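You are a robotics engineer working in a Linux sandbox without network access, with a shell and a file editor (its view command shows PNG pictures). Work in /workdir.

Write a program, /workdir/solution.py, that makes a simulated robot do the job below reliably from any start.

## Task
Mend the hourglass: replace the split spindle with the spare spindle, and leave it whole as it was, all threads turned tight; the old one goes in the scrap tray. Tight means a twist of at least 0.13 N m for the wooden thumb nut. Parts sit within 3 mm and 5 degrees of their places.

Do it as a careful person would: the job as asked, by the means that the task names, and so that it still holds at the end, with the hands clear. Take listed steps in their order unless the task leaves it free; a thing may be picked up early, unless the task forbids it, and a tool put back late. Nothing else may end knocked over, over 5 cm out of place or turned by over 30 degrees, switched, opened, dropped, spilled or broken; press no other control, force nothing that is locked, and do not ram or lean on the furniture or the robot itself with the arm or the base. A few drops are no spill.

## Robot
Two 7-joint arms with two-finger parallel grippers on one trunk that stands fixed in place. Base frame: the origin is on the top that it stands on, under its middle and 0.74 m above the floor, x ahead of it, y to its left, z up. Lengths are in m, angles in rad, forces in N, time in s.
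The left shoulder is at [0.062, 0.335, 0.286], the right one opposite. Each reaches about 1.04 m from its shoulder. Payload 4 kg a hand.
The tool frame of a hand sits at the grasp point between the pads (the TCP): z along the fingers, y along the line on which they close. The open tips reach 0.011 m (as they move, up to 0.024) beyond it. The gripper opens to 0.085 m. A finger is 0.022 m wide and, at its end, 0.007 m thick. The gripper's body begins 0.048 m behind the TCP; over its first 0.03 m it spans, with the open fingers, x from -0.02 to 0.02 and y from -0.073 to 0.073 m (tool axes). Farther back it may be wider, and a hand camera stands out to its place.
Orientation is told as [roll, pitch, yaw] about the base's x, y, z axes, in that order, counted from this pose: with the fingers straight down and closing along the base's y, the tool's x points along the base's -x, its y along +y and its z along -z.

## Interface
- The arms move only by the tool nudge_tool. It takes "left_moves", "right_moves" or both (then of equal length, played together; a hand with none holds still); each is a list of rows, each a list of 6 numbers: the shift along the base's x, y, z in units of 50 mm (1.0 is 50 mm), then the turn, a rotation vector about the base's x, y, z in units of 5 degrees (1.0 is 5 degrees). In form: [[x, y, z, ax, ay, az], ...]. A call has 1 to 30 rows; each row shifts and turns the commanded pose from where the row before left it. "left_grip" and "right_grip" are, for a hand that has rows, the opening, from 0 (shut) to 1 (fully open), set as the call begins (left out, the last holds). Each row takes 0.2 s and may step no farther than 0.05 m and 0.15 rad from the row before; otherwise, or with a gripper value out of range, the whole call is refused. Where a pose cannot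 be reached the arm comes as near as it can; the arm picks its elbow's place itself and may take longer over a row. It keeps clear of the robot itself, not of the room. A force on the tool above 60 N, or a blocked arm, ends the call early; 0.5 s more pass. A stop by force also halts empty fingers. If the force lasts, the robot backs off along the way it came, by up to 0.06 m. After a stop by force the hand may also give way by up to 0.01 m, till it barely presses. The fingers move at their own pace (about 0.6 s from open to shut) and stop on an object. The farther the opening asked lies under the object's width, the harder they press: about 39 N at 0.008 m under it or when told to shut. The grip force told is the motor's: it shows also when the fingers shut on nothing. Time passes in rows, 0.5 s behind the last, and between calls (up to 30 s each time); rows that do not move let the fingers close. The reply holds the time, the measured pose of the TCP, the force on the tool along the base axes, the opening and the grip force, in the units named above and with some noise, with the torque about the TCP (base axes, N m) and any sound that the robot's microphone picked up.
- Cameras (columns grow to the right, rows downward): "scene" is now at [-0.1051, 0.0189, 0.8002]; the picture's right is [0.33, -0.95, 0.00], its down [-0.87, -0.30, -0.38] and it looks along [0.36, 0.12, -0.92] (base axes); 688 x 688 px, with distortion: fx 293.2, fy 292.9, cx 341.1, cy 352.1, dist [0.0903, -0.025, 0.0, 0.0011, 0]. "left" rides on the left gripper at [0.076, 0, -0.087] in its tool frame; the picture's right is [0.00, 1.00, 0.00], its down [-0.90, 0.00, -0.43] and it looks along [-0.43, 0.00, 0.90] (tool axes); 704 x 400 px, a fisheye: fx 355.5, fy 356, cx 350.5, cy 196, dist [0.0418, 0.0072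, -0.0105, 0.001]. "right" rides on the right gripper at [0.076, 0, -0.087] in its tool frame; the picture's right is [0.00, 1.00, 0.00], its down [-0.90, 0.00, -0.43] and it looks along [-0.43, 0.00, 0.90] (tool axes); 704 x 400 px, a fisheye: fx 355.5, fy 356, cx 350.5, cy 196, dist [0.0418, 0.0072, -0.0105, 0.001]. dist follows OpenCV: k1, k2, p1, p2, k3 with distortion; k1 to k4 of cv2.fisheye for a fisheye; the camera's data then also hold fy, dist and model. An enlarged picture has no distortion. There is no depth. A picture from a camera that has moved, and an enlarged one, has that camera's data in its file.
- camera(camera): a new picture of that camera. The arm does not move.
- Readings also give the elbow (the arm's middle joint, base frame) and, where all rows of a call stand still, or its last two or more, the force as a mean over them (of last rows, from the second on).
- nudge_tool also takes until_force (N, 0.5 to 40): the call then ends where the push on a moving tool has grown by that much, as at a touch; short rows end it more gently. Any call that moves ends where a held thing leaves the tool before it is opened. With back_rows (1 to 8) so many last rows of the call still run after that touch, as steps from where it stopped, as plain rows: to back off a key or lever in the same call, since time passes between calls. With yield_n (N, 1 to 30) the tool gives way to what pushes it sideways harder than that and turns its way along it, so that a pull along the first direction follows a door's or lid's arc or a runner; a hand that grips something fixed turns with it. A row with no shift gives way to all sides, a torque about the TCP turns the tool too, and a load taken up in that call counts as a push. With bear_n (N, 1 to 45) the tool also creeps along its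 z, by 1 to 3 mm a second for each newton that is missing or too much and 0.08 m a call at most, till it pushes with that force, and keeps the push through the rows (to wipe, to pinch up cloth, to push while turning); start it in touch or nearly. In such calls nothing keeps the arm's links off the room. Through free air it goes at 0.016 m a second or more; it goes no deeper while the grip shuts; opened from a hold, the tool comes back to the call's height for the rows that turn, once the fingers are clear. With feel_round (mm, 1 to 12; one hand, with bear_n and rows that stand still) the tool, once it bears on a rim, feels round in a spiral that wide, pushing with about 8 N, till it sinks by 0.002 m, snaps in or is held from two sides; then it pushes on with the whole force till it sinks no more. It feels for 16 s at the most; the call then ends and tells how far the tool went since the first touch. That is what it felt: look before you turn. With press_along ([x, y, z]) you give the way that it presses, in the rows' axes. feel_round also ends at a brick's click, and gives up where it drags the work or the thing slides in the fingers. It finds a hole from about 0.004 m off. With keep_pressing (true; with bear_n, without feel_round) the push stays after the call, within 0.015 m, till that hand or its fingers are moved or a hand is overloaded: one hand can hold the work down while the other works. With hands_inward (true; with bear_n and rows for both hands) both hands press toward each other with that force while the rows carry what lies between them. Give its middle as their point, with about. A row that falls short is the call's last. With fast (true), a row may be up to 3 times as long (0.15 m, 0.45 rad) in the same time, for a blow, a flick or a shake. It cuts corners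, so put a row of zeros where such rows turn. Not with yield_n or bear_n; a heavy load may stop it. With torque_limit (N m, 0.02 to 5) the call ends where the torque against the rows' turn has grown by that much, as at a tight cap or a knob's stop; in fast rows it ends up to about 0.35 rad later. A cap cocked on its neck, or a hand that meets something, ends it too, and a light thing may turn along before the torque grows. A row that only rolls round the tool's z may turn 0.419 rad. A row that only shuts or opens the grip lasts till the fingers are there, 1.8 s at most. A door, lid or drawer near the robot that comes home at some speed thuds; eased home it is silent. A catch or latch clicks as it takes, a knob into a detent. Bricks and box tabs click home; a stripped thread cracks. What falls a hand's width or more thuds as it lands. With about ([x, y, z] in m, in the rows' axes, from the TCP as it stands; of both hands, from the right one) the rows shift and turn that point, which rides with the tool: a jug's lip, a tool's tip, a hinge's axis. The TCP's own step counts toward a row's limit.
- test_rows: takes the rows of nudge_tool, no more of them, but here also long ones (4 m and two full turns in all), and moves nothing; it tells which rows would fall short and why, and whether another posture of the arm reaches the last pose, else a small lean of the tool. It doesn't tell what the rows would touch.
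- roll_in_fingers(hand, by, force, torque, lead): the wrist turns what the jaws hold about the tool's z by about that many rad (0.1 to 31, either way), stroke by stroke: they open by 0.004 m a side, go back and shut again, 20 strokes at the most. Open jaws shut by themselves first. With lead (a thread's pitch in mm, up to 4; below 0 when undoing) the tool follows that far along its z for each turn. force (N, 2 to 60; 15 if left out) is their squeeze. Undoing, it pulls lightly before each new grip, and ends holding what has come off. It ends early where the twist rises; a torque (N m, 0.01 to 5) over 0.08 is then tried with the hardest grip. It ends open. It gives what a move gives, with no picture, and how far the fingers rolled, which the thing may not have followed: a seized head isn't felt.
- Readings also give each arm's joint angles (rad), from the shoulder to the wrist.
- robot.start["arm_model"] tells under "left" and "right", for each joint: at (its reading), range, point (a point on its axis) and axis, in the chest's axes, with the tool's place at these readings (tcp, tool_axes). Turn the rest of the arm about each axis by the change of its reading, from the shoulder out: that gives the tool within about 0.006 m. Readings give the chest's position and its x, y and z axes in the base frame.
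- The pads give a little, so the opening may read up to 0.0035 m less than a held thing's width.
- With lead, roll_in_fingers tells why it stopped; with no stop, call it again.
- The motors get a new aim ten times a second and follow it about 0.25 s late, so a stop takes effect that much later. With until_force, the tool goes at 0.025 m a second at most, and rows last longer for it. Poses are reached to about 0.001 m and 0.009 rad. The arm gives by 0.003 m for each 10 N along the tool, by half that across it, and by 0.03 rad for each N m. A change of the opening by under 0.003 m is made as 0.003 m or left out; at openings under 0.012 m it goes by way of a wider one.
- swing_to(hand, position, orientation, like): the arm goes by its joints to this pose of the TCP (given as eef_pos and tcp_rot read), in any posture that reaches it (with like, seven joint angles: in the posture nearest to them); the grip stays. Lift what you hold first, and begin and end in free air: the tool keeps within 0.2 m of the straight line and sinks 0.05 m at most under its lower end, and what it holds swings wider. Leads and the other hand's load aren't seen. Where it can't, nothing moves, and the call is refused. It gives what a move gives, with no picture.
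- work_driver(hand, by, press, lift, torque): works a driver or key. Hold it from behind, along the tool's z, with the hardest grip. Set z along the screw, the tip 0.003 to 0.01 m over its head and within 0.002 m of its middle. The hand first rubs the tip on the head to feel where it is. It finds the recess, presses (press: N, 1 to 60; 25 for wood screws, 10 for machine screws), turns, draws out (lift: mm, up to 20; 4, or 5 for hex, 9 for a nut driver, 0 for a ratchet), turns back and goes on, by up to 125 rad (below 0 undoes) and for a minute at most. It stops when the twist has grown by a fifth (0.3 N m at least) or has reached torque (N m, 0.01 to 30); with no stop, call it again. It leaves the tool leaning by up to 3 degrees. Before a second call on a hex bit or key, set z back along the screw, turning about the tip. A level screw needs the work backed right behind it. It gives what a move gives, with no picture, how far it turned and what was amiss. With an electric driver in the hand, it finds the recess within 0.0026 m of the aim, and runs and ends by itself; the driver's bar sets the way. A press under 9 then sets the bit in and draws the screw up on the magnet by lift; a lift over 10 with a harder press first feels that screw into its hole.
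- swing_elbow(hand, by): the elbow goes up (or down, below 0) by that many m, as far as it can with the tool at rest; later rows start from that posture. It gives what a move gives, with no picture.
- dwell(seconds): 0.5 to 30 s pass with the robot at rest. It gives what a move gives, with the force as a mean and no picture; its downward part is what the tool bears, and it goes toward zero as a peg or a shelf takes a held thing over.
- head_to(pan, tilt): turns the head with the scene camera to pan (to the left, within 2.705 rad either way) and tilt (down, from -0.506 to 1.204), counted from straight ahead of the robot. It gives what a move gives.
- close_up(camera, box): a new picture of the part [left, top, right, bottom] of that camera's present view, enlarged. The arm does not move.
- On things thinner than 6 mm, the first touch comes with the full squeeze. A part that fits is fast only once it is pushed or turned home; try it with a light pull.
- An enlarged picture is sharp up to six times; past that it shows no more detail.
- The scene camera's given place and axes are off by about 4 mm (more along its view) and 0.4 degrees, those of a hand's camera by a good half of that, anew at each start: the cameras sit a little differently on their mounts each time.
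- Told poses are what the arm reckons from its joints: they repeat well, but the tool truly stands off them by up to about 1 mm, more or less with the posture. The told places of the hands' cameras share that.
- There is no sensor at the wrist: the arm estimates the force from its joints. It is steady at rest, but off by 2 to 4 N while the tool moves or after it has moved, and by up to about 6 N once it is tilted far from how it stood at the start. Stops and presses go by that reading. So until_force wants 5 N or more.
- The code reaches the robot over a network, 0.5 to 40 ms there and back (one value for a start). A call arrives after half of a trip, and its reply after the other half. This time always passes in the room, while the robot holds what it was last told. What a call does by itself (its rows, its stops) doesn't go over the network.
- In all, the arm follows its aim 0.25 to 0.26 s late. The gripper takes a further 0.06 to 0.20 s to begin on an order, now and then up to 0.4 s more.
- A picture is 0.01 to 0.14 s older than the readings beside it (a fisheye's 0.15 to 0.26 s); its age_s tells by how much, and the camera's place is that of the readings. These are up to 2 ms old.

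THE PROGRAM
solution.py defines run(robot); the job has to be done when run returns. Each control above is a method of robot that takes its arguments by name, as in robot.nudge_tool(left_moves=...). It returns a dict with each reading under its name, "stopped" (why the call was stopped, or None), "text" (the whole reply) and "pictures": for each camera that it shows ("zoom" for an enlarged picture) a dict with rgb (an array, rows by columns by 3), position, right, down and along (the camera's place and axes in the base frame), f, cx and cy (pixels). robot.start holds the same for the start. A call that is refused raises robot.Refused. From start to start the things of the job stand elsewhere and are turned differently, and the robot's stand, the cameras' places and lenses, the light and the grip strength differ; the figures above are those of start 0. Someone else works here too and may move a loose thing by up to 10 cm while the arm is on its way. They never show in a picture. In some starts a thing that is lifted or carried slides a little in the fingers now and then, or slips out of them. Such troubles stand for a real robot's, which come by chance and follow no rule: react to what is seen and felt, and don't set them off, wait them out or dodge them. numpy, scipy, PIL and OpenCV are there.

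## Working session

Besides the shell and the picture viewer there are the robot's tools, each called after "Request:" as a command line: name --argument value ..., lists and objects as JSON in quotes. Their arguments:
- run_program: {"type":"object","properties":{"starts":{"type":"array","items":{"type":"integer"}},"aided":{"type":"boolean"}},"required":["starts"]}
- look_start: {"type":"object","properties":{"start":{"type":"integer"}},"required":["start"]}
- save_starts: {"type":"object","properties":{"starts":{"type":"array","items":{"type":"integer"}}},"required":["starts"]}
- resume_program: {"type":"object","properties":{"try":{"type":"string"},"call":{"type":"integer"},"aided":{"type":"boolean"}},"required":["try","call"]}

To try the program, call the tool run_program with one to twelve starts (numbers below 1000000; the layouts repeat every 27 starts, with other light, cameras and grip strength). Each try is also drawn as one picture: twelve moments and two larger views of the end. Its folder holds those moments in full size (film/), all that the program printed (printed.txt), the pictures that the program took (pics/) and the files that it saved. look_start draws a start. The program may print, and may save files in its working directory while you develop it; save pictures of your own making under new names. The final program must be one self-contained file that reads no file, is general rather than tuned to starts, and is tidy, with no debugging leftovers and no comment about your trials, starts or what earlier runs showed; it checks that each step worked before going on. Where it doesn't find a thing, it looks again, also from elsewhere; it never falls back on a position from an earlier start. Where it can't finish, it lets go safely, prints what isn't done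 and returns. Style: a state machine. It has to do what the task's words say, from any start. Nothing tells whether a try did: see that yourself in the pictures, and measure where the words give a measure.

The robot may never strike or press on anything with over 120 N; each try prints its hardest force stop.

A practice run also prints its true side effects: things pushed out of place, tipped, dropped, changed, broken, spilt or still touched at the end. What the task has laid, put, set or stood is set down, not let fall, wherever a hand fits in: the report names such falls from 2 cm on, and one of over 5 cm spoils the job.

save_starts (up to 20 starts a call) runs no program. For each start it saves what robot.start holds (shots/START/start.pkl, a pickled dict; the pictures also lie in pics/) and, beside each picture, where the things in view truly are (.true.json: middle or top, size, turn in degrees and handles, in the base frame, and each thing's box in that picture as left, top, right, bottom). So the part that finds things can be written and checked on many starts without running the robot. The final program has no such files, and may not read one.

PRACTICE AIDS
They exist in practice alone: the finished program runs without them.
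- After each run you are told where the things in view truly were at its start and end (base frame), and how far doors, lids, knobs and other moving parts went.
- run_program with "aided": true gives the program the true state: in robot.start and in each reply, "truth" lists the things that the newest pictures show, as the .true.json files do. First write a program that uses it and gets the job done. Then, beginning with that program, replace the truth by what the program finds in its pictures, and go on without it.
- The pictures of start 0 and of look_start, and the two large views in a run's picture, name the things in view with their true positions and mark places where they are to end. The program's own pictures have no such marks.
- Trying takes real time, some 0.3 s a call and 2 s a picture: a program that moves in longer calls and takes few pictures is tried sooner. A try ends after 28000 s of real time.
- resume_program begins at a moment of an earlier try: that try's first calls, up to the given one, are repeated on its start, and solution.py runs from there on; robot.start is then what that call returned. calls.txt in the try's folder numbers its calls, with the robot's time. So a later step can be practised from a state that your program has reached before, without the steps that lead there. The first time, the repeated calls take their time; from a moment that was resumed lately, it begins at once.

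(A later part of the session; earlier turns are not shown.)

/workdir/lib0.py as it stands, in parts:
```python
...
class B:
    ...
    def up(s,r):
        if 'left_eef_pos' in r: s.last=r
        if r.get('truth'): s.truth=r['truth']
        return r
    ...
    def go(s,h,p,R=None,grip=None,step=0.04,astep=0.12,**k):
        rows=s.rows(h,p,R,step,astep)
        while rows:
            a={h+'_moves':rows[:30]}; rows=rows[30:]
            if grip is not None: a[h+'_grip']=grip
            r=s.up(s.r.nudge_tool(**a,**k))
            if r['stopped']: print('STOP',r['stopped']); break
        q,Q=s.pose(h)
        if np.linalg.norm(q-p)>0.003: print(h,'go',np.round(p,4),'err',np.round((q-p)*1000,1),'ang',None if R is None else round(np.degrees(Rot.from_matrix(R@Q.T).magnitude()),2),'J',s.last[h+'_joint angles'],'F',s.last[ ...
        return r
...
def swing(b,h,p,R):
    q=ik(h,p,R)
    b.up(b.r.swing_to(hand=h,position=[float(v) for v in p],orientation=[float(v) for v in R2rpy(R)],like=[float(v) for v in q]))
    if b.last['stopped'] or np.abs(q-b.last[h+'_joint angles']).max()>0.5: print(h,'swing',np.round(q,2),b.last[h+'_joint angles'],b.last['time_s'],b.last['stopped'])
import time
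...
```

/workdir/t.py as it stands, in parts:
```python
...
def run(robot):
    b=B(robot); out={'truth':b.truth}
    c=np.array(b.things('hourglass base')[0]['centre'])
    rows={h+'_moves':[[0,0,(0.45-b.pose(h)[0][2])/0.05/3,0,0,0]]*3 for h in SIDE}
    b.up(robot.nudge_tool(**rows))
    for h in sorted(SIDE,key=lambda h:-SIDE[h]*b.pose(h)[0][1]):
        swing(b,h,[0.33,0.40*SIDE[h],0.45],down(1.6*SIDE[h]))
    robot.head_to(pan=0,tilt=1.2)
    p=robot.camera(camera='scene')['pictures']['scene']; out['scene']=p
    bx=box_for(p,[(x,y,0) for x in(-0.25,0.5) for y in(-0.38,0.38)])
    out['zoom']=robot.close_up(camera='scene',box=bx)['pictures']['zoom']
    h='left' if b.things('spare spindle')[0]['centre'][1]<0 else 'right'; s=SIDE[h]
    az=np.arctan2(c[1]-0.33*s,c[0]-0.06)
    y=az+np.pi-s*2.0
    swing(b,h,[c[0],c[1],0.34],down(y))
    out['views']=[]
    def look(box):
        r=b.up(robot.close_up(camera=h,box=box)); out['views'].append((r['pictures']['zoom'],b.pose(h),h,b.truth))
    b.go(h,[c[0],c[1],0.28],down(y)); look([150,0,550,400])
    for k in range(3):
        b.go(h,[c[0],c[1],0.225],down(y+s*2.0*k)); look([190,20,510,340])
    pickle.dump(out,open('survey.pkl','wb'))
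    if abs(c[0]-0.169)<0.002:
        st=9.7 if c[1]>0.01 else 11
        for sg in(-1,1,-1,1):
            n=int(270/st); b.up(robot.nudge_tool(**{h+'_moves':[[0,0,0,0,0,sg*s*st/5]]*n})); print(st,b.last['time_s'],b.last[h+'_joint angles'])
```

Request:
run_program --starts '[0]' --aided true

```text
start 0: the program ran to its end; ended at 63 s after 73 calls; force stops 0; side effects: none; picture: runs/011_start0/film.png
truly, at the start (base frame, m): hourglass base middle [0.222, 0.016, 0.086], turned 58.0 degrees; sand glass middle [0.222, 0.016, 0.087], turned 58.0 degrees; cherry spindle middle [0.224, 0.063, 0.087], turned 58.0 degrees; cherry spindle middle [0.18, -0.006, 0.087], turned 58.0 degrees; spare spindle middle [0.102, -0.14, 0.068], turned 90.0 degrees; hourglass top middle [0.222, 0.016, 0.162], turned 58.0 degrees; wooden thumb nut middle [0.224, 0.063, 0.173], turned 58.0 degrees; wooden thumb nut middle [0.18, -0.006, 0.173], turned 58.0 degrees; wooden thumb nut middle [0.262, -0.009, 0.173], turned 58.0 degrees; split spindle middle [0.262, -0.009, 0.087], turned 58.0 degrees; scrap tray top [0.092, 0.21, 0.004], turned 180.0 degrees
truly, at the end (base frame, m): hourglass base middle [0.222, 0.016, 0.086], turned 58.0 degrees; sand glass middle [0.222, 0.016, 0.087], turned 58.0 degrees; cherry spindle middle [0.224, 0.063, 0.087], turned 58.0 degrees; cherry spindle middle [0.18, -0.006, 0.087], turned 58.0 degrees; spare spindle middle [0.102, -0.14, 0.068], turned 90.0 degrees; hourglass top middle [0.222, 0.016, 0.162], turned 58.0 degrees; wooden thumb nut middle [0.224, 0.063, 0.173], turned 58.0 degrees; wooden thumb nut middle [0.18, -0.006, 0.173], turned 58.0 degrees; wooden thumb nut middle [0.262, -0.009, 0.173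], turned 58.0 degrees; split spindle middle [0.262, -0.009, 0.087], turned 58.0 degrees; scrap tray top [0.092, 0.21, 0.004], turned 180.0 degrees; scrap tray middle [0.092, 0.21, 0.015], turned 180.0 degrees
4  1.8 ] [-0.239, -0.075, 0.023, 1.471, -0.002, 1.745, 1.798] 6.6 None
[171, 267, 510, 542]
left swing [1.09 0.1  0.   1.64 0.   1.4  2.  ] [1.011, 0.11, -0.089, 1.639, 0.009, 1.396, 1.993] 11.9 None
left go [0.222 0.016 0.28 ] err [-0.2  0.1  0.3] ang 0.11 J [1.002, 0.147, -0.103, 1.791, 0.017, 1.206, 1.983] F [-0.2, -0.2, 1.1]
left go [0.222 0.016 0.225] err [-0.6  0.1 -0.2] ang 0.11 J [1.052, 0.206, -0.049, 1.913, 0.012, 1.025, 1.988] F [1.0, 0.6, -0.3]
left go [0.222 0.016 0.225] err [ 0.2 -0.1  0.3] ang 0.43 J [1.299, 0.201, 0.241, 1.922, -0.047, 1.025, 0.056] F [1.1, 0.4, -0.8]
left go [0.222 0.016 0.225] err [-0.2  0.2  0.5] ang 0.35 J [1.536, 0.209, 0.536, 1.932, -0.126, 1.03, -1.845] F [0.0, 2.0, -0.6]
13.5 25.7 [0.176, 0.518, -1.323, 1.892, 0.559, 1.169, 1.403] [0.222  0.0163 0.2253]
13.5 29.6 [1.772, 0.243, 0.843, 1.943, -0.218, 1.04, -1.74] [0.2218 0.0158 0.2251]
18 33.5 [0.148, 0.644, -1.478, 1.888, 0.682, 1.264, 1.34] [0.2219 0.016  0.2254]
18 37.4 [2.108, 0.456, 1.421, 1.95, -0.501, 1.162, -1.395] [0.2221 0.0157 0.2251]
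[(0, 0.1, 0.4, 0.4), (0, 0.1, 0.3, 0.4), (0.2, 0.1, 0.3, 0.4), (0.2, 0.1, 0.4, 0.4), (0.2, 0.1, 0.3, 0.4), (0.2, 1.1, 0.3, 0.2), (0.2, 1.0, 0.3, 0.1), (0.2, 1.0, 0.3, 0.2), (0.2, 1.0, 0.3, 0.1), (0.2, 1.0, 0.3, 0.1), (0.2, 2.0, 0.3, 0.2), (0.2, 1.9, 0.3, 0.2), (0.2, 1.9, 0.3, 0.2), (0.2, 1.9, 0.3, 0.2), (-0.2, 1.9, 0.3, 0.2), (-0.2, 1.9, 0.3, 0.2), (-0.2, 1.9, 0.3, 0.2), (-0.2, 1.9, 0.3, 0.2), (-0.2, 1.0, 0.3, 0.4), (-0.2, 1.0, 0.3, 0.4), (-0.2, 1.0, 0.3, 0.4), (-0.2, 1.0, 0.3, 0.4), (-0.2, 1.0, 0.3, 0.4), (-0.2, 0.1, 0.4, 0.0), (-0.2, 0.1, 0.4, 0.1), (-0.2, 0.2, 0.4, 0.1), (2, 2.2, 0.2, 0.3), (0, 2.1, 0.2, 0.3), (0, 2.1, 0.2, 0.3), (-2, -0.2, 0.2, 0.1), (0, -0.1, 0.3, 0.1), (0, -0.1, 0.3, 0.1), (1, 1.2, 0.4, 0.2), (-1, 0.1, 0.0, 0.1), (0.5, 0.1, 0.0, 0.2), (-0.5, 0.1, 0.0, 0.2)]
0.16 0 every row is in reach
0.14 0 every row is in reach
0.12 0 every row is in reach
0.1 0 every row is in reach
0.08 0 every row is in reach
0.06 0 left hand would fall short: row 2 (row 2: the arm would meet the robot's body; short by 0.008 m and 0.0 rad; no clear posture reac
0.16 -0.1 every row is in reach
0.14 -0.1 every row is in reach
0.12 -0.1 every row is in reach
0.1 -0.1 every row is in reach
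0.08 -0.1 every row is in reach
0.06 -0.1 every row is in reach
0.16 0.1 every row is in reach
0.14 0.1 every row is in reach
0.12 0.1 every row is in reach
0.1 0.1 every row is in reach
0.08 0.1 every row is in reach
0.06 0.1 every row is in reach
```

```bash
cd /workdir
python3 - <<'E'
s=open('t.py').read()
i=s.index("    if abs(c[0]-0.222)<0.002:")
s=s[:i]+'''    if abs(c[0]-0.169)<0.002:
        st=9.7 if c[1]>0.01 else 11
        for sg in(-1,1,-1,1):
            n=int(270/st); b.up(robot.nudge_tool(**{h+'_moves':[[0,0,0,0,0,sg*s*st/5]]*n})); print(st,b.last['time_s'],b.last[h+'_joint angles'])
'''
s=s.replace("; print(bx)","")
open('t.py','w').write(s)
l=open('lib0.py').read().replace("        print(h,'go'","        if np.linalg.norm(q-p)>0.003: print(h,'go'").replace("    print(h,'swing'","    if b.last['stopped'] or np.abs(q-b.last[h+'_joint angles']).max()>0.5: print(h,'swing'")
open('lib0.py','w').write(l)
E
cat lib0.py t.py > solution.py; ls runs/011_start0
```

```text
calls.txt
film
film.png
pics
printed.txt
solution.py
survey.pkl
```

Request:
run_program --starts '[28,29,31,32,33,34,35,37,39,44,45,46]' --aided true

```text
start 28: the program ran to its end; ended at 46 s after 19 calls; force stops 0; side effects: none; picture: runs/012_start28/film.png
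truly, at the start (base frame, m): hourglass base middle [0.169, 0.033, 0.086], turned -106.0 degrees; sand glass middle [0.169, 0.033, 0.087], turned -106.0 degrees; cherry spindle middle [0.18, -0.013, 0.087], turned -106.0 degrees; cherry spindle middle [0.202, 0.065, 0.087], turned -106.0 degrees; spare spindle middle [0.098, 0.14, 0.068], turned -90.0 degrees; hourglass top middle [0.169, 0.033, 0.162], turned -106.0 degrees; wooden thumb nut middle [0.18, -0.013, 0.173], turned -106.0 degrees; wooden thumb nut middle [0.202, 0.065, 0.173], turned -106.0 degrees; wooden thumb nut middle [0.123, 0.045, 0.173], turned -106.0 degrees; split spindle middle [0.123, 0.045, 0.087], turned -106.0 degrees; scrap tray top [0.108, -0.21, 0.004], turned 0.0 degrees; hourglass leaflet middle [0.418, -0.086, 0.133], turned -75.0 degrees
truly, at the end (base frame, m): hourglass base middle [0.169, 0.033, 0.086], turned -106.0 degrees; sand glass middle [0.169, 0.033, 0.087], turned -106.0 degrees; cherry spindle middle [0.18, -0.013, 0.087], turned -106.0 degrees; cherry spindle middle [0.202, 0.065, 0.087], turned -106.0 degrees; spare spindle middle [0.098, 0.14, 0.068], turned -90.0 degrees; hourglass top middle [0.169, 0.033, 0.162], turned -106.0 degrees; wooden thumb nut middle [0.18, -0.013, 0.173], turned -106.0 degrees; wooden thumb nut middle [0.202, 0.065, 0.173], turned -106.0 degrees; wooden thumb nut middle [0.123, 0.045, 0.173], turned -106.0 degrees; split spindle middle [0.123, 0.045, 0.087], turned -106.0 degrees; scrap tray top [0.108, -0.21, 0.004], turned 0.0 degrees; hourglass leaflet middle [0.418, -0.086, 0.133], turned -75.0 degrees; scrap tray middle [0.108, -0.21, 0.015], turned 0.0 degrees; pale segment middle [0.063, 0.41, 0.011], turned -7.0 degrees
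9.7 28.3 [1.121, 0.267, -0.192, 1.834, 0.058, 1.045, 2.515]
9.7 34.2 [1.789, 0.286, 0.653, 1.857, -0.195, 1.063, -1.787]
9.7 40.1 [1.148, 0.269, -0.159, 1.831, 0.047, 1.051, 2.525]
9.7 46.1 [1.803, 0.29, 0.67, 1.857, -0.201, 1.066, -1.777]

start 29: the program ran to its end; ended at 25 s after 15 calls; force stops 0; side effects: none; picture: runs/012_start29/film.png
truly, at the start (base frame, m): hourglass base middle [0.185, -0.065, 0.086], turned 52.0 degrees; sand glass middle [0.185, -0.065, 0.087], turned 52.0 degrees; cherry spindle middle [0.191, -0.018, 0.087], turned 52.0 degrees; cherry spindle middle [0.141, -0.083, 0.087], turned 52.0 degrees; spare spindle middle [0.202, -0.19, 0.068], turned 90.0 degrees; hourglass top middle [0.185, -0.065, 0.162], turned 52.0 degrees; wooden thumb nut middle [0.191, -0.018, 0.173], turned 52.0 degrees; wooden thumb nut middle [0.141, -0.083, 0.173], turned 52.0 degrees; wooden thumb nut middle [0.222, -0.094, 0.173], turned 52.0 degrees; split spindle middle [0.222, -0.094, 0.087], turned 52.0 degrees; scrap tray top [0.192, 0.16, 0.004], turned 180.0 degrees
truly, at the end (base frame, m): hourglass base middle [0.185, -0.065, 0.086], turned 52.0 degrees; sand glass middle [0.185, -0.065, 0.087], turned 52.0 degrees; cherry spindle middle [0.191, -0.018, 0.087], turned 52.0 degrees; cherry spindle middle [0.141, -0.083, 0.087], turned 52.0 degrees; spare spindle middle [0.202, -0.19, 0.068], turned 90.0 degrees; hourglass top middle [0.185, -0.065, 0.162], turned 52.0 degrees; wooden thumb nut middle [0.191, -0.018, 0.173], turned 52.0 degrees; wooden thumb nut middle [0.141, -0.083, 0.173], turned 52.0 degrees; wooden thumb nut middle [0.222, -0.094, 0.173], turned 52.0 degrees; split spindle middle [0.222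, -0.094, 0.087], turned 52.0 degrees; scrap tray top [0.192, 0.16, 0.004], turned 180.0 degrees; scrap tray middle [0.192, 0.16, 0.015], turned 180.0 degrees; hourglass leaflet middle [-0.172, 0.086, 0.133], turned 87.0 degrees; pale segment middle [0.307, -0.46, 0.011], turned 172.0 degrees

start 31: the program ran to its end; ended at 23 s after 15 calls; force stops 0; side effects: none; picture: runs/012_start31/film.png
truly, at the start (base frame, m): hourglass base middle [0.148, 0.014, 0.086], turned -120.0 degrees; sand glass middle [0.148, 0.014, 0.087], turned -120.0 degrees; cherry spindle middle [0.148, -0.033, 0.087], turned -120.0 degrees; cherry spindle middle [0.188, 0.038, 0.087], turned -120.0 degrees; spare spindle middle [0.048, 0.19, 0.068], turned -90.0 degrees; hourglass top middle [0.148, 0.014, 0.162], turned -120.0 degrees; wooden thumb nut middle [0.148, -0.033, 0.173], turned -120.0 degrees; wooden thumb nut middle [0.188, 0.038, 0.173], turned -120.0 degrees; wooden thumb nut middle [0.107, 0.037, 0.173], turned -120.0 degrees; split spindle middle [0.107, 0.037, 0.087], turned -120.0 degrees; scrap tray top [0.058, -0.16, 0.004], turned 0.0 degrees; hourglass leaflet middle [0.369, -0.177, 0.133], turned -88.0 degrees
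truly, at the end (base frame, m): hourglass base middle [0.148, 0.014, 0.086], turned -120.0 degrees; sand glass middle [0.148, 0.014, 0.087], turned -120.0 degrees; cherry spindle middle [0.148, -0.033, 0.087], turned -120.0 degrees; cherry spindle middle [0.188, 0.038, 0.087], turned -120.0 degrees; spare spindle middle [0.048, 0.19, 0.068], turned -90.0 degrees; hourglass top middle [0.148, 0.014, 0.162], turned -120.0 degrees; wooden thumb nut middle [0.148, -0.033, 0.173], turned -120.0 degrees; wooden thumb nut middle [0.188, 0.038, 0.173], turned -120.0 degrees; wooden thumb nut middle [0.107, 0.037, 0.173], turned -120.0 degrees; split spindle middle [0.107, 0.037, 0.087], turned -120.0 degrees; scrap tray top [0.058, -0.16, 0.004], turned 0.0 degrees; scrap tray middle [0.058, -0.16, 0.015], turned 0.0 degrees; hourglass leaflet middle [0.369, -0.177, 0.133], turned -88.0 degrees

start 32: the program ran to its end; ended at 25 s after 15 calls; force stops 0; side effects: none; picture: runs/012_start32/film.png
truly, at the start (base frame, m): hourglass base middle [0.28, -0.075, 0.086], turned 31.0 degrees; sand glass middle [0.28, -0.075, 0.087], turned 31.0 degrees; cherry spindle middle [0.303, -0.034, 0.087], turned 31.0 degrees; cherry spindle middle [0.233, -0.076, 0.087], turned 31.0 degrees; spare spindle middle [0.152, -0.24, 0.068], turned 90.0 degrees; hourglass top middle [0.28, -0.075, 0.162], turned 31.0 degrees; wooden thumb nut middle [0.303, -0.034, 0.173], turned 31.0 degrees; wooden thumb nut middle [0.233, -0.076, 0.173], turned 31.0 degrees; wooden thumb nut middle [0.304, -0.116, 0.173], turned 31.0 degrees; split spindle middle [0.304, -0.116, 0.087], turned 31.0 degrees; scrap tray top [0.142, 0.11, 0.004], turned 180.0 degrees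; pale segment middle [0.257, -0.51, 0.011], turned 172.0 degrees; scrap tray middle [0.142, 0.11, 0.015], turned 180.0 degrees
truly, at the end (base frame, m): hourglass base middle [0.28, -0.075, 0.086], turned 31.0 degrees; sand glass middle [0.28, -0.075, 0.087], turned 31.0 degrees; cherry spindle middle [0.303, -0.034, 0.087], turned 31.0 degrees; cherry spindle middle [0.233, -0.076, 0.087], turned 31.0 degrees; spare spindle middle [0.152, -0.24, 0.068], turned 90.0 degrees; hourglass top middle [0.28, -0.075, 0.162], turned 31.0 degrees; wooden thumb nut middle [0.303, -0.034, 0.173], turned 31.0 degrees; wooden thumb nut middle [0.233, -0.076, 0.173], turned 31.0 degrees; wooden thumb nut middle [0.304, -0.116, 0.173], turned 31.0 degrees; split spindle middle [0.304, -0.116, 0.087], turned 31.0 degrees; scrap tray top [0.142, 0.11, 0.004], turned 180.0 degrees; scrap tray middle [0.142, 0.11, 0.015], turned 180.0 degrees

start 33: the program ran to its end; ended at 34 s after 15 calls; force stops 0; side effects: none; picture: runs/012_start33/film.png
truly, at the start (base frame, m): hourglass base middle [0.205, -0.22, 0.086], turned 45.0 degrees; sand glass middle [0.205, -0.22, 0.087], turned 45.0 degrees; cherry spindle middle [0.217, -0.175, 0.087], turned 45.0 degrees; cherry spindle middle [0.16, -0.232, 0.087], turned 45.0 degrees; spare spindle middle [0.102, -0.19, 0.068], turned 90.0 degrees; hourglass top middle [0.205, -0.22, 0.162], turned 45.0 degrees; wooden thumb nut middle [0.217, -0.175, 0.173], turned 45.0 degrees; wooden thumb nut middle [0.16, -0.232, 0.173], turned 45.0 degrees; wooden thumb nut middle [0.238, -0.253, 0.173], turned 45.0 degrees; split spindle middle [0.238, -0.253, 0.087], turned 45.0 degrees; scrap tray top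 [0.187, -0.02, 0.004], turned -95.0 degrees
truly, at the end (base frame, m): hourglass base middle [0.205, -0.22, 0.086], turned 45.0 degrees; sand glass middle [0.205, -0.22, 0.087], turned 45.0 degrees; cherry spindle middle [0.217, -0.175, 0.087], turned 45.0 degrees; cherry spindle middle [0.16, -0.232, 0.087], turned 45.0 degrees; spare spindle middle [0.102, -0.19, 0.068], turned 90.0 degrees; hourglass top middle [0.205, -0.22, 0.162], turned 45.0 degrees; wooden thumb nut middle [0.217, -0.175, 0.173], turned 45.0 degrees; wooden thumb nut middle [0.16, -0.232, 0.173], turned 45.0 degrees; wooden thumb nut middle [0.238, -0.253, 0.173], turned 45.0 degrees; split spindle middle [0.238, -0.253, 0.087], turned 45.0 degrees; scrap tray top [0.187, -0.02, 0.004], turned -95.0 degrees; scrap tray middle [0.187, -0.02, 0.015], turned -95.0 degrees; pale segment middle [0.207, -0.46, 0.011], turned 172.0 degrees; pale segment middle [0.137, -0.46, 0.011], turned 173.0 degrees; red segment middle [0.207, -0.53, 0.011], turned 175.0 degrees; dark segment middle [0.137, -0.53, 0.011], turned 171.0 degrees

start 34: the program ran to its end; ended at 43 s after 19 calls; force stops 0; side effects: none; picture: runs/012_start34/film.png
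truly, at the start (base frame, m): hourglass base middle [0.169, 0.0, 0.086], turned -128.0 degrees; sand glass middle [0.169, 0.0, 0.087], turned -128.0 degrees; cherry spindle middle [0.162, -0.046, 0.087], turned -128.0 degrees; cherry spindle middle [0.213, 0.017, 0.087], turned -128.0 degrees; spare spindle middle [0.098, 0.14, 0.068], turned -90.0 degrees; hourglass top middle [0.169, 0.0, 0.162], turned -128.0 degrees; wooden thumb nut middle [0.162, -0.046, 0.173], turned -128.0 degrees; wooden thumb nut middle [0.213, 0.017, 0.173], turned -128.0 degrees; wooden thumb nut middle [0.132, 0.029, 0.173], turned -128.0 degrees; split spindle middle [0.132, 0.029, 0.087], turned -128.0 degrees; scrap tray top [0.108, -0.21, 0.004], turned 0.0 degrees; hourglass leaflet middle [0.43, -0.194, 0.133], turned -75.0 degrees
truly, at the end (base frame, m): hourglass base middle [0.169, 0.0, 0.086], turned -128.0 degrees; sand glass middle [0.169, 0.0, 0.087], turned -128.0 degrees; cherry spindle middle [0.213, 0.017, 0.087], turned -128.0 degrees; spare spindle middle [0.098, 0.14, 0.068], turned -90.0 degrees; hourglass top middle [0.169, 0.0, 0.162], turned -128.0 degrees; wooden thumb nut middle [0.162, -0.046, 0.173], turned -128.0 degrees; wooden thumb nut middle [0.213, 0.017, 0.173], turned -128.0 degrees; wooden thumb nut middle [0.132, 0.029, 0.173], turned -128.0 degrees; split spindle middle [0.132, 0.029, 0.087], turned -128.0 degrees; scrap tray top [0.108, -0.21, 0.004], turned 0.0 degrees; scrap tray middle [0.108, -0.21, 0.015], turned 0.0 degrees; hourglass leaflet middle [0.43, -0.194, 0.133], turned -75.0 degrees
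11 27.6 [1.105, 0.192, -0.159, 1.934, 0.026, 1.016, 2.588]
11 32.9 [1.662, 0.194, 0.492, 1.946, -0.106, 1.026, -1.873]
11 38.2 [1.094, 0.195, -0.175, 1.93, 0.033, 1.018, 2.578]
11 43.5 [1.66, 0.192, 0.483, 1.948, -0.099, 1.025, -1.883]

start 35: the program ran to its end; ended at 24 s after 15 calls; force stops 0; side effects: none; picture: runs/012_start35/film.png
truly, at the start (base frame, m): hourglass base middle [0.149, 0.042, 0.086], turned -81.0 degrees; sand glass middle [0.149, 0.042, 0.087], turned -81.0 degrees; cherry spindle middle [0.178, 0.005, 0.087], turned -81.0 degrees; cherry spindle middle [0.166, 0.086, 0.087], turned -81.0 degrees; spare spindle middle [0.048, 0.19, 0.068], turned -90.0 degrees; hourglass top middle [0.149, 0.042, 0.162], turned -81.0 degrees; wooden thumb nut middle [0.178, 0.005, 0.173], turned -81.0 degrees; wooden thumb nut middle [0.166, 0.086, 0.173], turned -81.0 degrees; wooden thumb nut middle [0.102, 0.035, 0.173], turned -81.0 degrees; split spindle middle [0.102, 0.035, 0.087], turned -81.0 degrees; scrap tray top [0.058, -0.16, 0.004], turned 0.0 degrees; hourglass leaflet middle [0.361, -0.098, 0.133], turned -85.0 degrees
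truly, at the end (base frame, m): hourglass base middle [0.149, 0.042, 0.086], turned -81.0 degrees; sand glass middle [0.149, 0.042, 0.087], turned -81.0 degrees; cherry spindle middle [0.178, 0.005, 0.087], turned -81.0 degrees; cherry spindle middle [0.166, 0.086, 0.087], turned -81.0 degrees; spare spindle middle [0.048, 0.19, 0.068], turned -90.0 degrees; hourglass top middle [0.149, 0.042, 0.162], turned -81.0 degrees; wooden thumb nut middle [0.178, 0.005, 0.173], turned -81.0 degrees; wooden thumb nut middle [0.166, 0.086, 0.173], turned -81.0 degrees; wooden thumb nut middle [0.102, 0.035, 0.173], turned -81.0 degrees; split spindle middle [0.102, 0.035, 0.087], turned -81.0 degrees; scrap tray top [0.058, -0.16, 0.004], turned 0.0 degrees; hourglass leaflet middle [0.361, -0.098, 0.133], turned -85.0 degrees; scrap tray middle [0.058, -0.16, 0.015], turned 0.0 degrees

start 37: the program ran to its end; ended at 23 s after 15 calls; force stops 0; side effects: none; picture: runs/012_start37/film.png
truly, at the start (base frame, m): hourglass base middle [0.177, 0.072, 0.086], turned -126.0 degrees; sand glass middle [0.177, 0.072, 0.087], turned -127.0 degrees; cherry spindle middle [0.171, 0.025, 0.087], turned -127.0 degrees; cherry spindle middle [0.22, 0.091, 0.087], turned -127.0 degrees; spare spindle middle [0.098, 0.14, 0.068], turned -90.0 degrees; hourglass top middle [0.177, 0.072, 0.162], turned -126.0 degrees; wooden thumb nut middle [0.172, 0.025, 0.173], turned -126.0 degrees; wooden thumb nut middle [0.22, 0.09, 0.173], turned -126.0 degrees; wooden thumb nut middle [0.139, 0.1, 0.173], turned -126.0 degrees; split spindle middle [0.139, 0.1, 0.087], turned -127.0 degrees; scrap tray top [0.108, -0.21, 0.004], turned 0.0 degrees; hourglass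 leaflet middle [0.46, -0.075, 0.133], turned -81.0 degrees
truly, at the end (base frame, m): hourglass base middle [0.177, 0.072, 0.086], turned -126.0 degrees; sand glass middle [0.177, 0.072, 0.087], turned -127.0 degrees; cherry spindle middle [0.171, 0.025, 0.087], turned -127.0 degrees; cherry spindle middle [0.22, 0.091, 0.087], turned -127.0 degrees; spare spindle middle [0.098, 0.14, 0.068], turned -90.0 degrees; hourglass top middle [0.177, 0.072, 0.162], turned -126.0 degrees; wooden thumb nut middle [0.172, 0.025, 0.173], turned -126.0 degrees; wooden thumb nut middle [0.22, 0.09, 0.173], turned -126.0 degrees; wooden thumb nut middle [0.139, 0.1, 0.173], turned -126.0 degrees; split spindle middle [0.139, 0.1, 0.087], turned -127.0 degrees; scrap tray top [0.108, -0.21, 0.004], turned 0.0 degrees; hourglass leaflet middle [0.46, -0.075, 0.133], turned -81.0 degrees; scrap tray middle [0.108, -0.21, 0.015], turned 0.0 degrees; pale segment middle [0.063, 0.41, 0.011], turned -7.0 degrees; pale segment middle [-0.007, 0.41, 0.011], turned -8.0 degrees

start 39: the program ran to its end; ended at 34 s after 15 calls; force stops 0; side effects: none; picture: runs/012_start39/film.png
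truly, at the start (base frame, m): hourglass base middle [0.165, -0.075, 0.086], turned -84.0 degrees; sand glass middle [0.165, -0.075, 0.087], turned -84.0 degrees; cherry spindle middle [0.193, -0.113, 0.087], turned -84.0 degrees; cherry spindle middle [0.185, -0.032, 0.087], turned -84.0 degrees; spare spindle middle [0.098, 0.14, 0.068], turned -90.0 degrees; hourglass top middle [0.165, -0.075, 0.162], turned -84.0 degrees; wooden thumb nut middle [0.193, -0.113, 0.173], turned -84.0 degrees; wooden thumb nut middle [0.185, -0.032, 0.173], turned -84.0 degrees; wooden thumb nut middle [0.119, -0.08, 0.173], turned -84.0 degrees; split spindle middle [0.119, -0.08, 0.087], turned -84.0 degrees; scrap tray top [0.108, -0.21, 0.004], turned 0.0 degrees; hourglass leaflet middle [0.41, -0.195, 0.133], turned -102.0 degrees
truly, at the end (base frame, m): hourglass base middle [0.165, -0.075, 0.086], turned -84.0 degrees; sand glass middle [0.165, -0.075, 0.087], turned -84.0 degrees; cherry spindle middle [0.193, -0.113, 0.087], turned -84.0 degrees; cherry spindle middle [0.185, -0.032, 0.087], turned -84.0 degrees; spare spindle middle [0.098, 0.14, 0.068], turned -90.0 degrees; hourglass top middle [0.165, -0.075, 0.162], turned -84.0 degrees; wooden thumb nut middle [0.193, -0.113, 0.173], turned -84.0 degrees; wooden thumb nut middle [0.185, -0.032, 0.173], turned -84.0 degrees; wooden thumb nut middle [0.119, -0.08, 0.173], turned -84.0 degrees; split spindle middle [0.119, -0.08, 0.087], turned -84.0 degrees; scrap tray top [0.108, -0.21, 0.004], turned 0.0 degrees; scrap tray middle [0.108, -0.21, 0.015], turned 0.0 degrees; hourglass leaflet middle [0.41, -0.195, 0.133], turned -102.0 degrees

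start 44: the program ran to its end; ended at 26 s after 15 calls; force stops 0; side effects: none; picture: runs/012_start44/film.png
truly, at the start (base frame, m): hourglass base middle [0.172, 0.039, 0.086], turned -76.0 degrees; sand glass middle [0.172, 0.039, 0.087], turned -76.0 degrees; cherry spindle middle [0.205, 0.005, 0.087], turned -76.0 degrees; cherry spindle middle [0.185, 0.084, 0.087], turned -76.0 degrees; spare spindle middle [0.098, 0.14, 0.068], turned -90.0 degrees; hourglass top middle [0.172, 0.039, 0.162], turned -76.0 degrees; wooden thumb nut middle [0.205, 0.005, 0.173], turned -76.0 degrees; wooden thumb nut middle [0.185, 0.084, 0.173], turned -76.0 degrees; wooden thumb nut middle [0.126, 0.027, 0.173], turned -76.0 degrees; split spindle middle [0.126, 0.027, 0.087], turned -76.0 degrees; scrap tray top [0.08, -0.132, 0.004], turned 178.0 degrees; hourglass leaflet middle [0.423, -0.115, 0.133], turned -73.0 degrees; scrap tray middle [0.08, -0.132, 0.015], turned 178.0 degrees
truly, at the end (base frame, m): hourglass base middle [0.172, 0.039, 0.086], turned -76.0 degrees; sand glass middle [0.172, 0.039, 0.087], turned -76.0 degrees; cherry spindle middle [0.205, 0.005, 0.087], turned -76.0 degrees; cherry spindle middle [0.185, 0.084, 0.087], turned -76.0 degrees; spare spindle middle [0.098, 0.14, 0.068], turned -90.0 degrees; hourglass top middle [0.172, 0.039, 0.162], turned -76.0 degrees; wooden thumb nut middle [0.205, 0.005, 0.173], turned -76.0 degrees; wooden thumb nut middle [0.185, 0.084, 0.173], turned -76.0 degrees; wooden thumb nut middle [0.126, 0.027, 0.173], turned -76.0 degrees; split spindle middle [0.126, 0.027, 0.087], turned -76.0 degrees; scrap tray top [0.08, -0.132, 0.004], turned 178.0 degrees; scrap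 tray middle [0.08, -0.132, 0.015], turned 178.0 degrees; hourglass leaflet middle [0.423, -0.115, 0.133], turned -73.0 degrees; pale segment middle [0.063, 0.41, 0.011], turned -7.0 degrees

start 45: the program ran to its end; ended at 34 s after 15 calls; force stops 0; side effects: none; picture: runs/012_start45/film.png
truly, at the start (base frame, m): hourglass base middle [0.056, -0.148, 0.086], turned 121.0 degrees; sand glass middle [0.056, -0.148, 0.087], turned 121.0 degrees; cherry spindle middle [0.015, -0.126, 0.087], turned 121.0 degrees; cherry spindle middle [0.057, -0.195, 0.087], turned 121.0 degrees; spare spindle middle [0.152, -0.14, 0.068], turned 90.0 degrees; hourglass top middle [0.056, -0.148, 0.162], turned 121.0 degrees; wooden thumb nut middle [0.015, -0.126, 0.173], turned 121.0 degrees; wooden thumb nut middle [0.057, -0.195, 0.173], turned 121.0 degrees; wooden thumb nut middle [0.096, -0.124, 0.173], turned 121.0 degrees; split spindle middle [0.096, -0.124, 0.087], turned 121.0 degrees; scrap tray top [0.194, 0.045, 0.004], turned 148.0 degrees; red segment middle [0.257, -0.48, 0.011], turned 175.0 degrees; pale segment middle [0.257, -0.55, 0.011], turned -157.0 degrees; pale segment middle [0.257, -0.41, 0.011], turned 172.0 degrees; dark segment middle [0.187, -0.48, 0.011], turned 171.0 degrees
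truly, at the end (base frame, m): hourglass base middle [0.056, -0.148, 0.086], turned 121.0 degrees; sand glass middle [0.056, -0.148, 0.087], turned 121.0 degrees; cherry spindle middle [0.015, -0.126, 0.087], turned 121.0 degrees; cherry spindle middle [0.057, -0.195, 0.087], turned 121.0 degrees; spare spindle middle [0.152, -0.14, 0.068], turned 90.0 degrees; hourglass top middle [0.056, -0.148, 0.162], turned 121.0 degrees; wooden thumb nut middle [0.015, -0.126, 0.173], turned 121.0 degrees; wooden thumb nut middle [0.057, -0.195, 0.173], turned 121.0 degrees; wooden thumb nut middle [0.096, -0.124, 0.173], turned 121.0 degrees; split spindle middle [0.096, -0.124, 0.087], turned 121.0 degrees; scrap tray top [0.194, 0.045, 0.004], turned 148.0 degrees; scrap tray middle [0.194, 0.045, 0.015], turned 148.0 degrees; pale segment middle [0.187, -0.41, 0.011], turned 173.0 degrees; bowl foot middle [0.047, -0.475, 0.02], turned 90.0 degrees; pale segment middle [0.257, -0.41, 0.011], turned 172.0 degrees; dark segment middle [0.187, -0.48, 0.011], turned 171.0 degrees

start 46: the program ran to its end; ended at 23 s after 15 calls; force stops 0; side effects: none; picture: runs/012_start46/film.png
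truly, at the start (base frame, m): hourglass base middle [0.172, -0.041, 0.086], turned 84.0 degrees; sand glass middle [0.172, -0.041, 0.087], turned 84.0 degrees; cherry spindle middle [0.153, 0.002, 0.087], turned 84.0 degrees; cherry spindle middle [0.145, -0.079, 0.087], turned 84.0 degrees; spare spindle middle [0.052, -0.19, 0.068], turned 90.0 degrees; hourglass top middle [0.172, -0.041, 0.162], turned 84.0 degrees; wooden thumb nut middle [0.153, 0.002, 0.173], turned 84.0 degrees; wooden thumb nut middle [0.145, -0.079, 0.173], turned 84.0 degrees; wooden thumb nut middle [0.219, -0.045, 0.173], turned 84.0 degrees; split spindle middle [0.219, -0.045, 0.087], turned 84.0 degrees; scrap tray top [0.042, 0.16, 0.004], turned 180.0 degrees
truly, at the end (base frame, m): hourglass base middle [0.172, -0.041, 0.086], turned 84.0 degrees; sand glass middle [0.172, -0.041, 0.087], turned 84.0 degrees; cherry spindle middle [0.153, 0.002, 0.087], turned 84.0 degrees; cherry spindle middle [0.145, -0.079, 0.087], turned 84.0 degrees; spare spindle middle [0.052, -0.19, 0.068], turned 90.0 degrees; hourglass top middle [0.172, -0.041, 0.162], turned 84.0 degrees; wooden thumb nut middle [0.153, 0.002, 0.173], turned 84.0 degrees; wooden thumb nut middle [0.145, -0.079, 0.173], turned 84.0 degrees; wooden thumb nut middle [0.219, -0.045, 0.173], turned 84.0 degrees; split spindle middle [0.219, -0.045, 0.087], turned 84.0 degrees; scrap tray top [0.042, 0.16, 0.004], turned 180.0 degrees; scrap tray middle [0.042, 0.16, 0.015], turned 180.0 degrees; hourglass leaflet middle [-0.247, 0.07, 0.133], turned 77.0 degrees
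```

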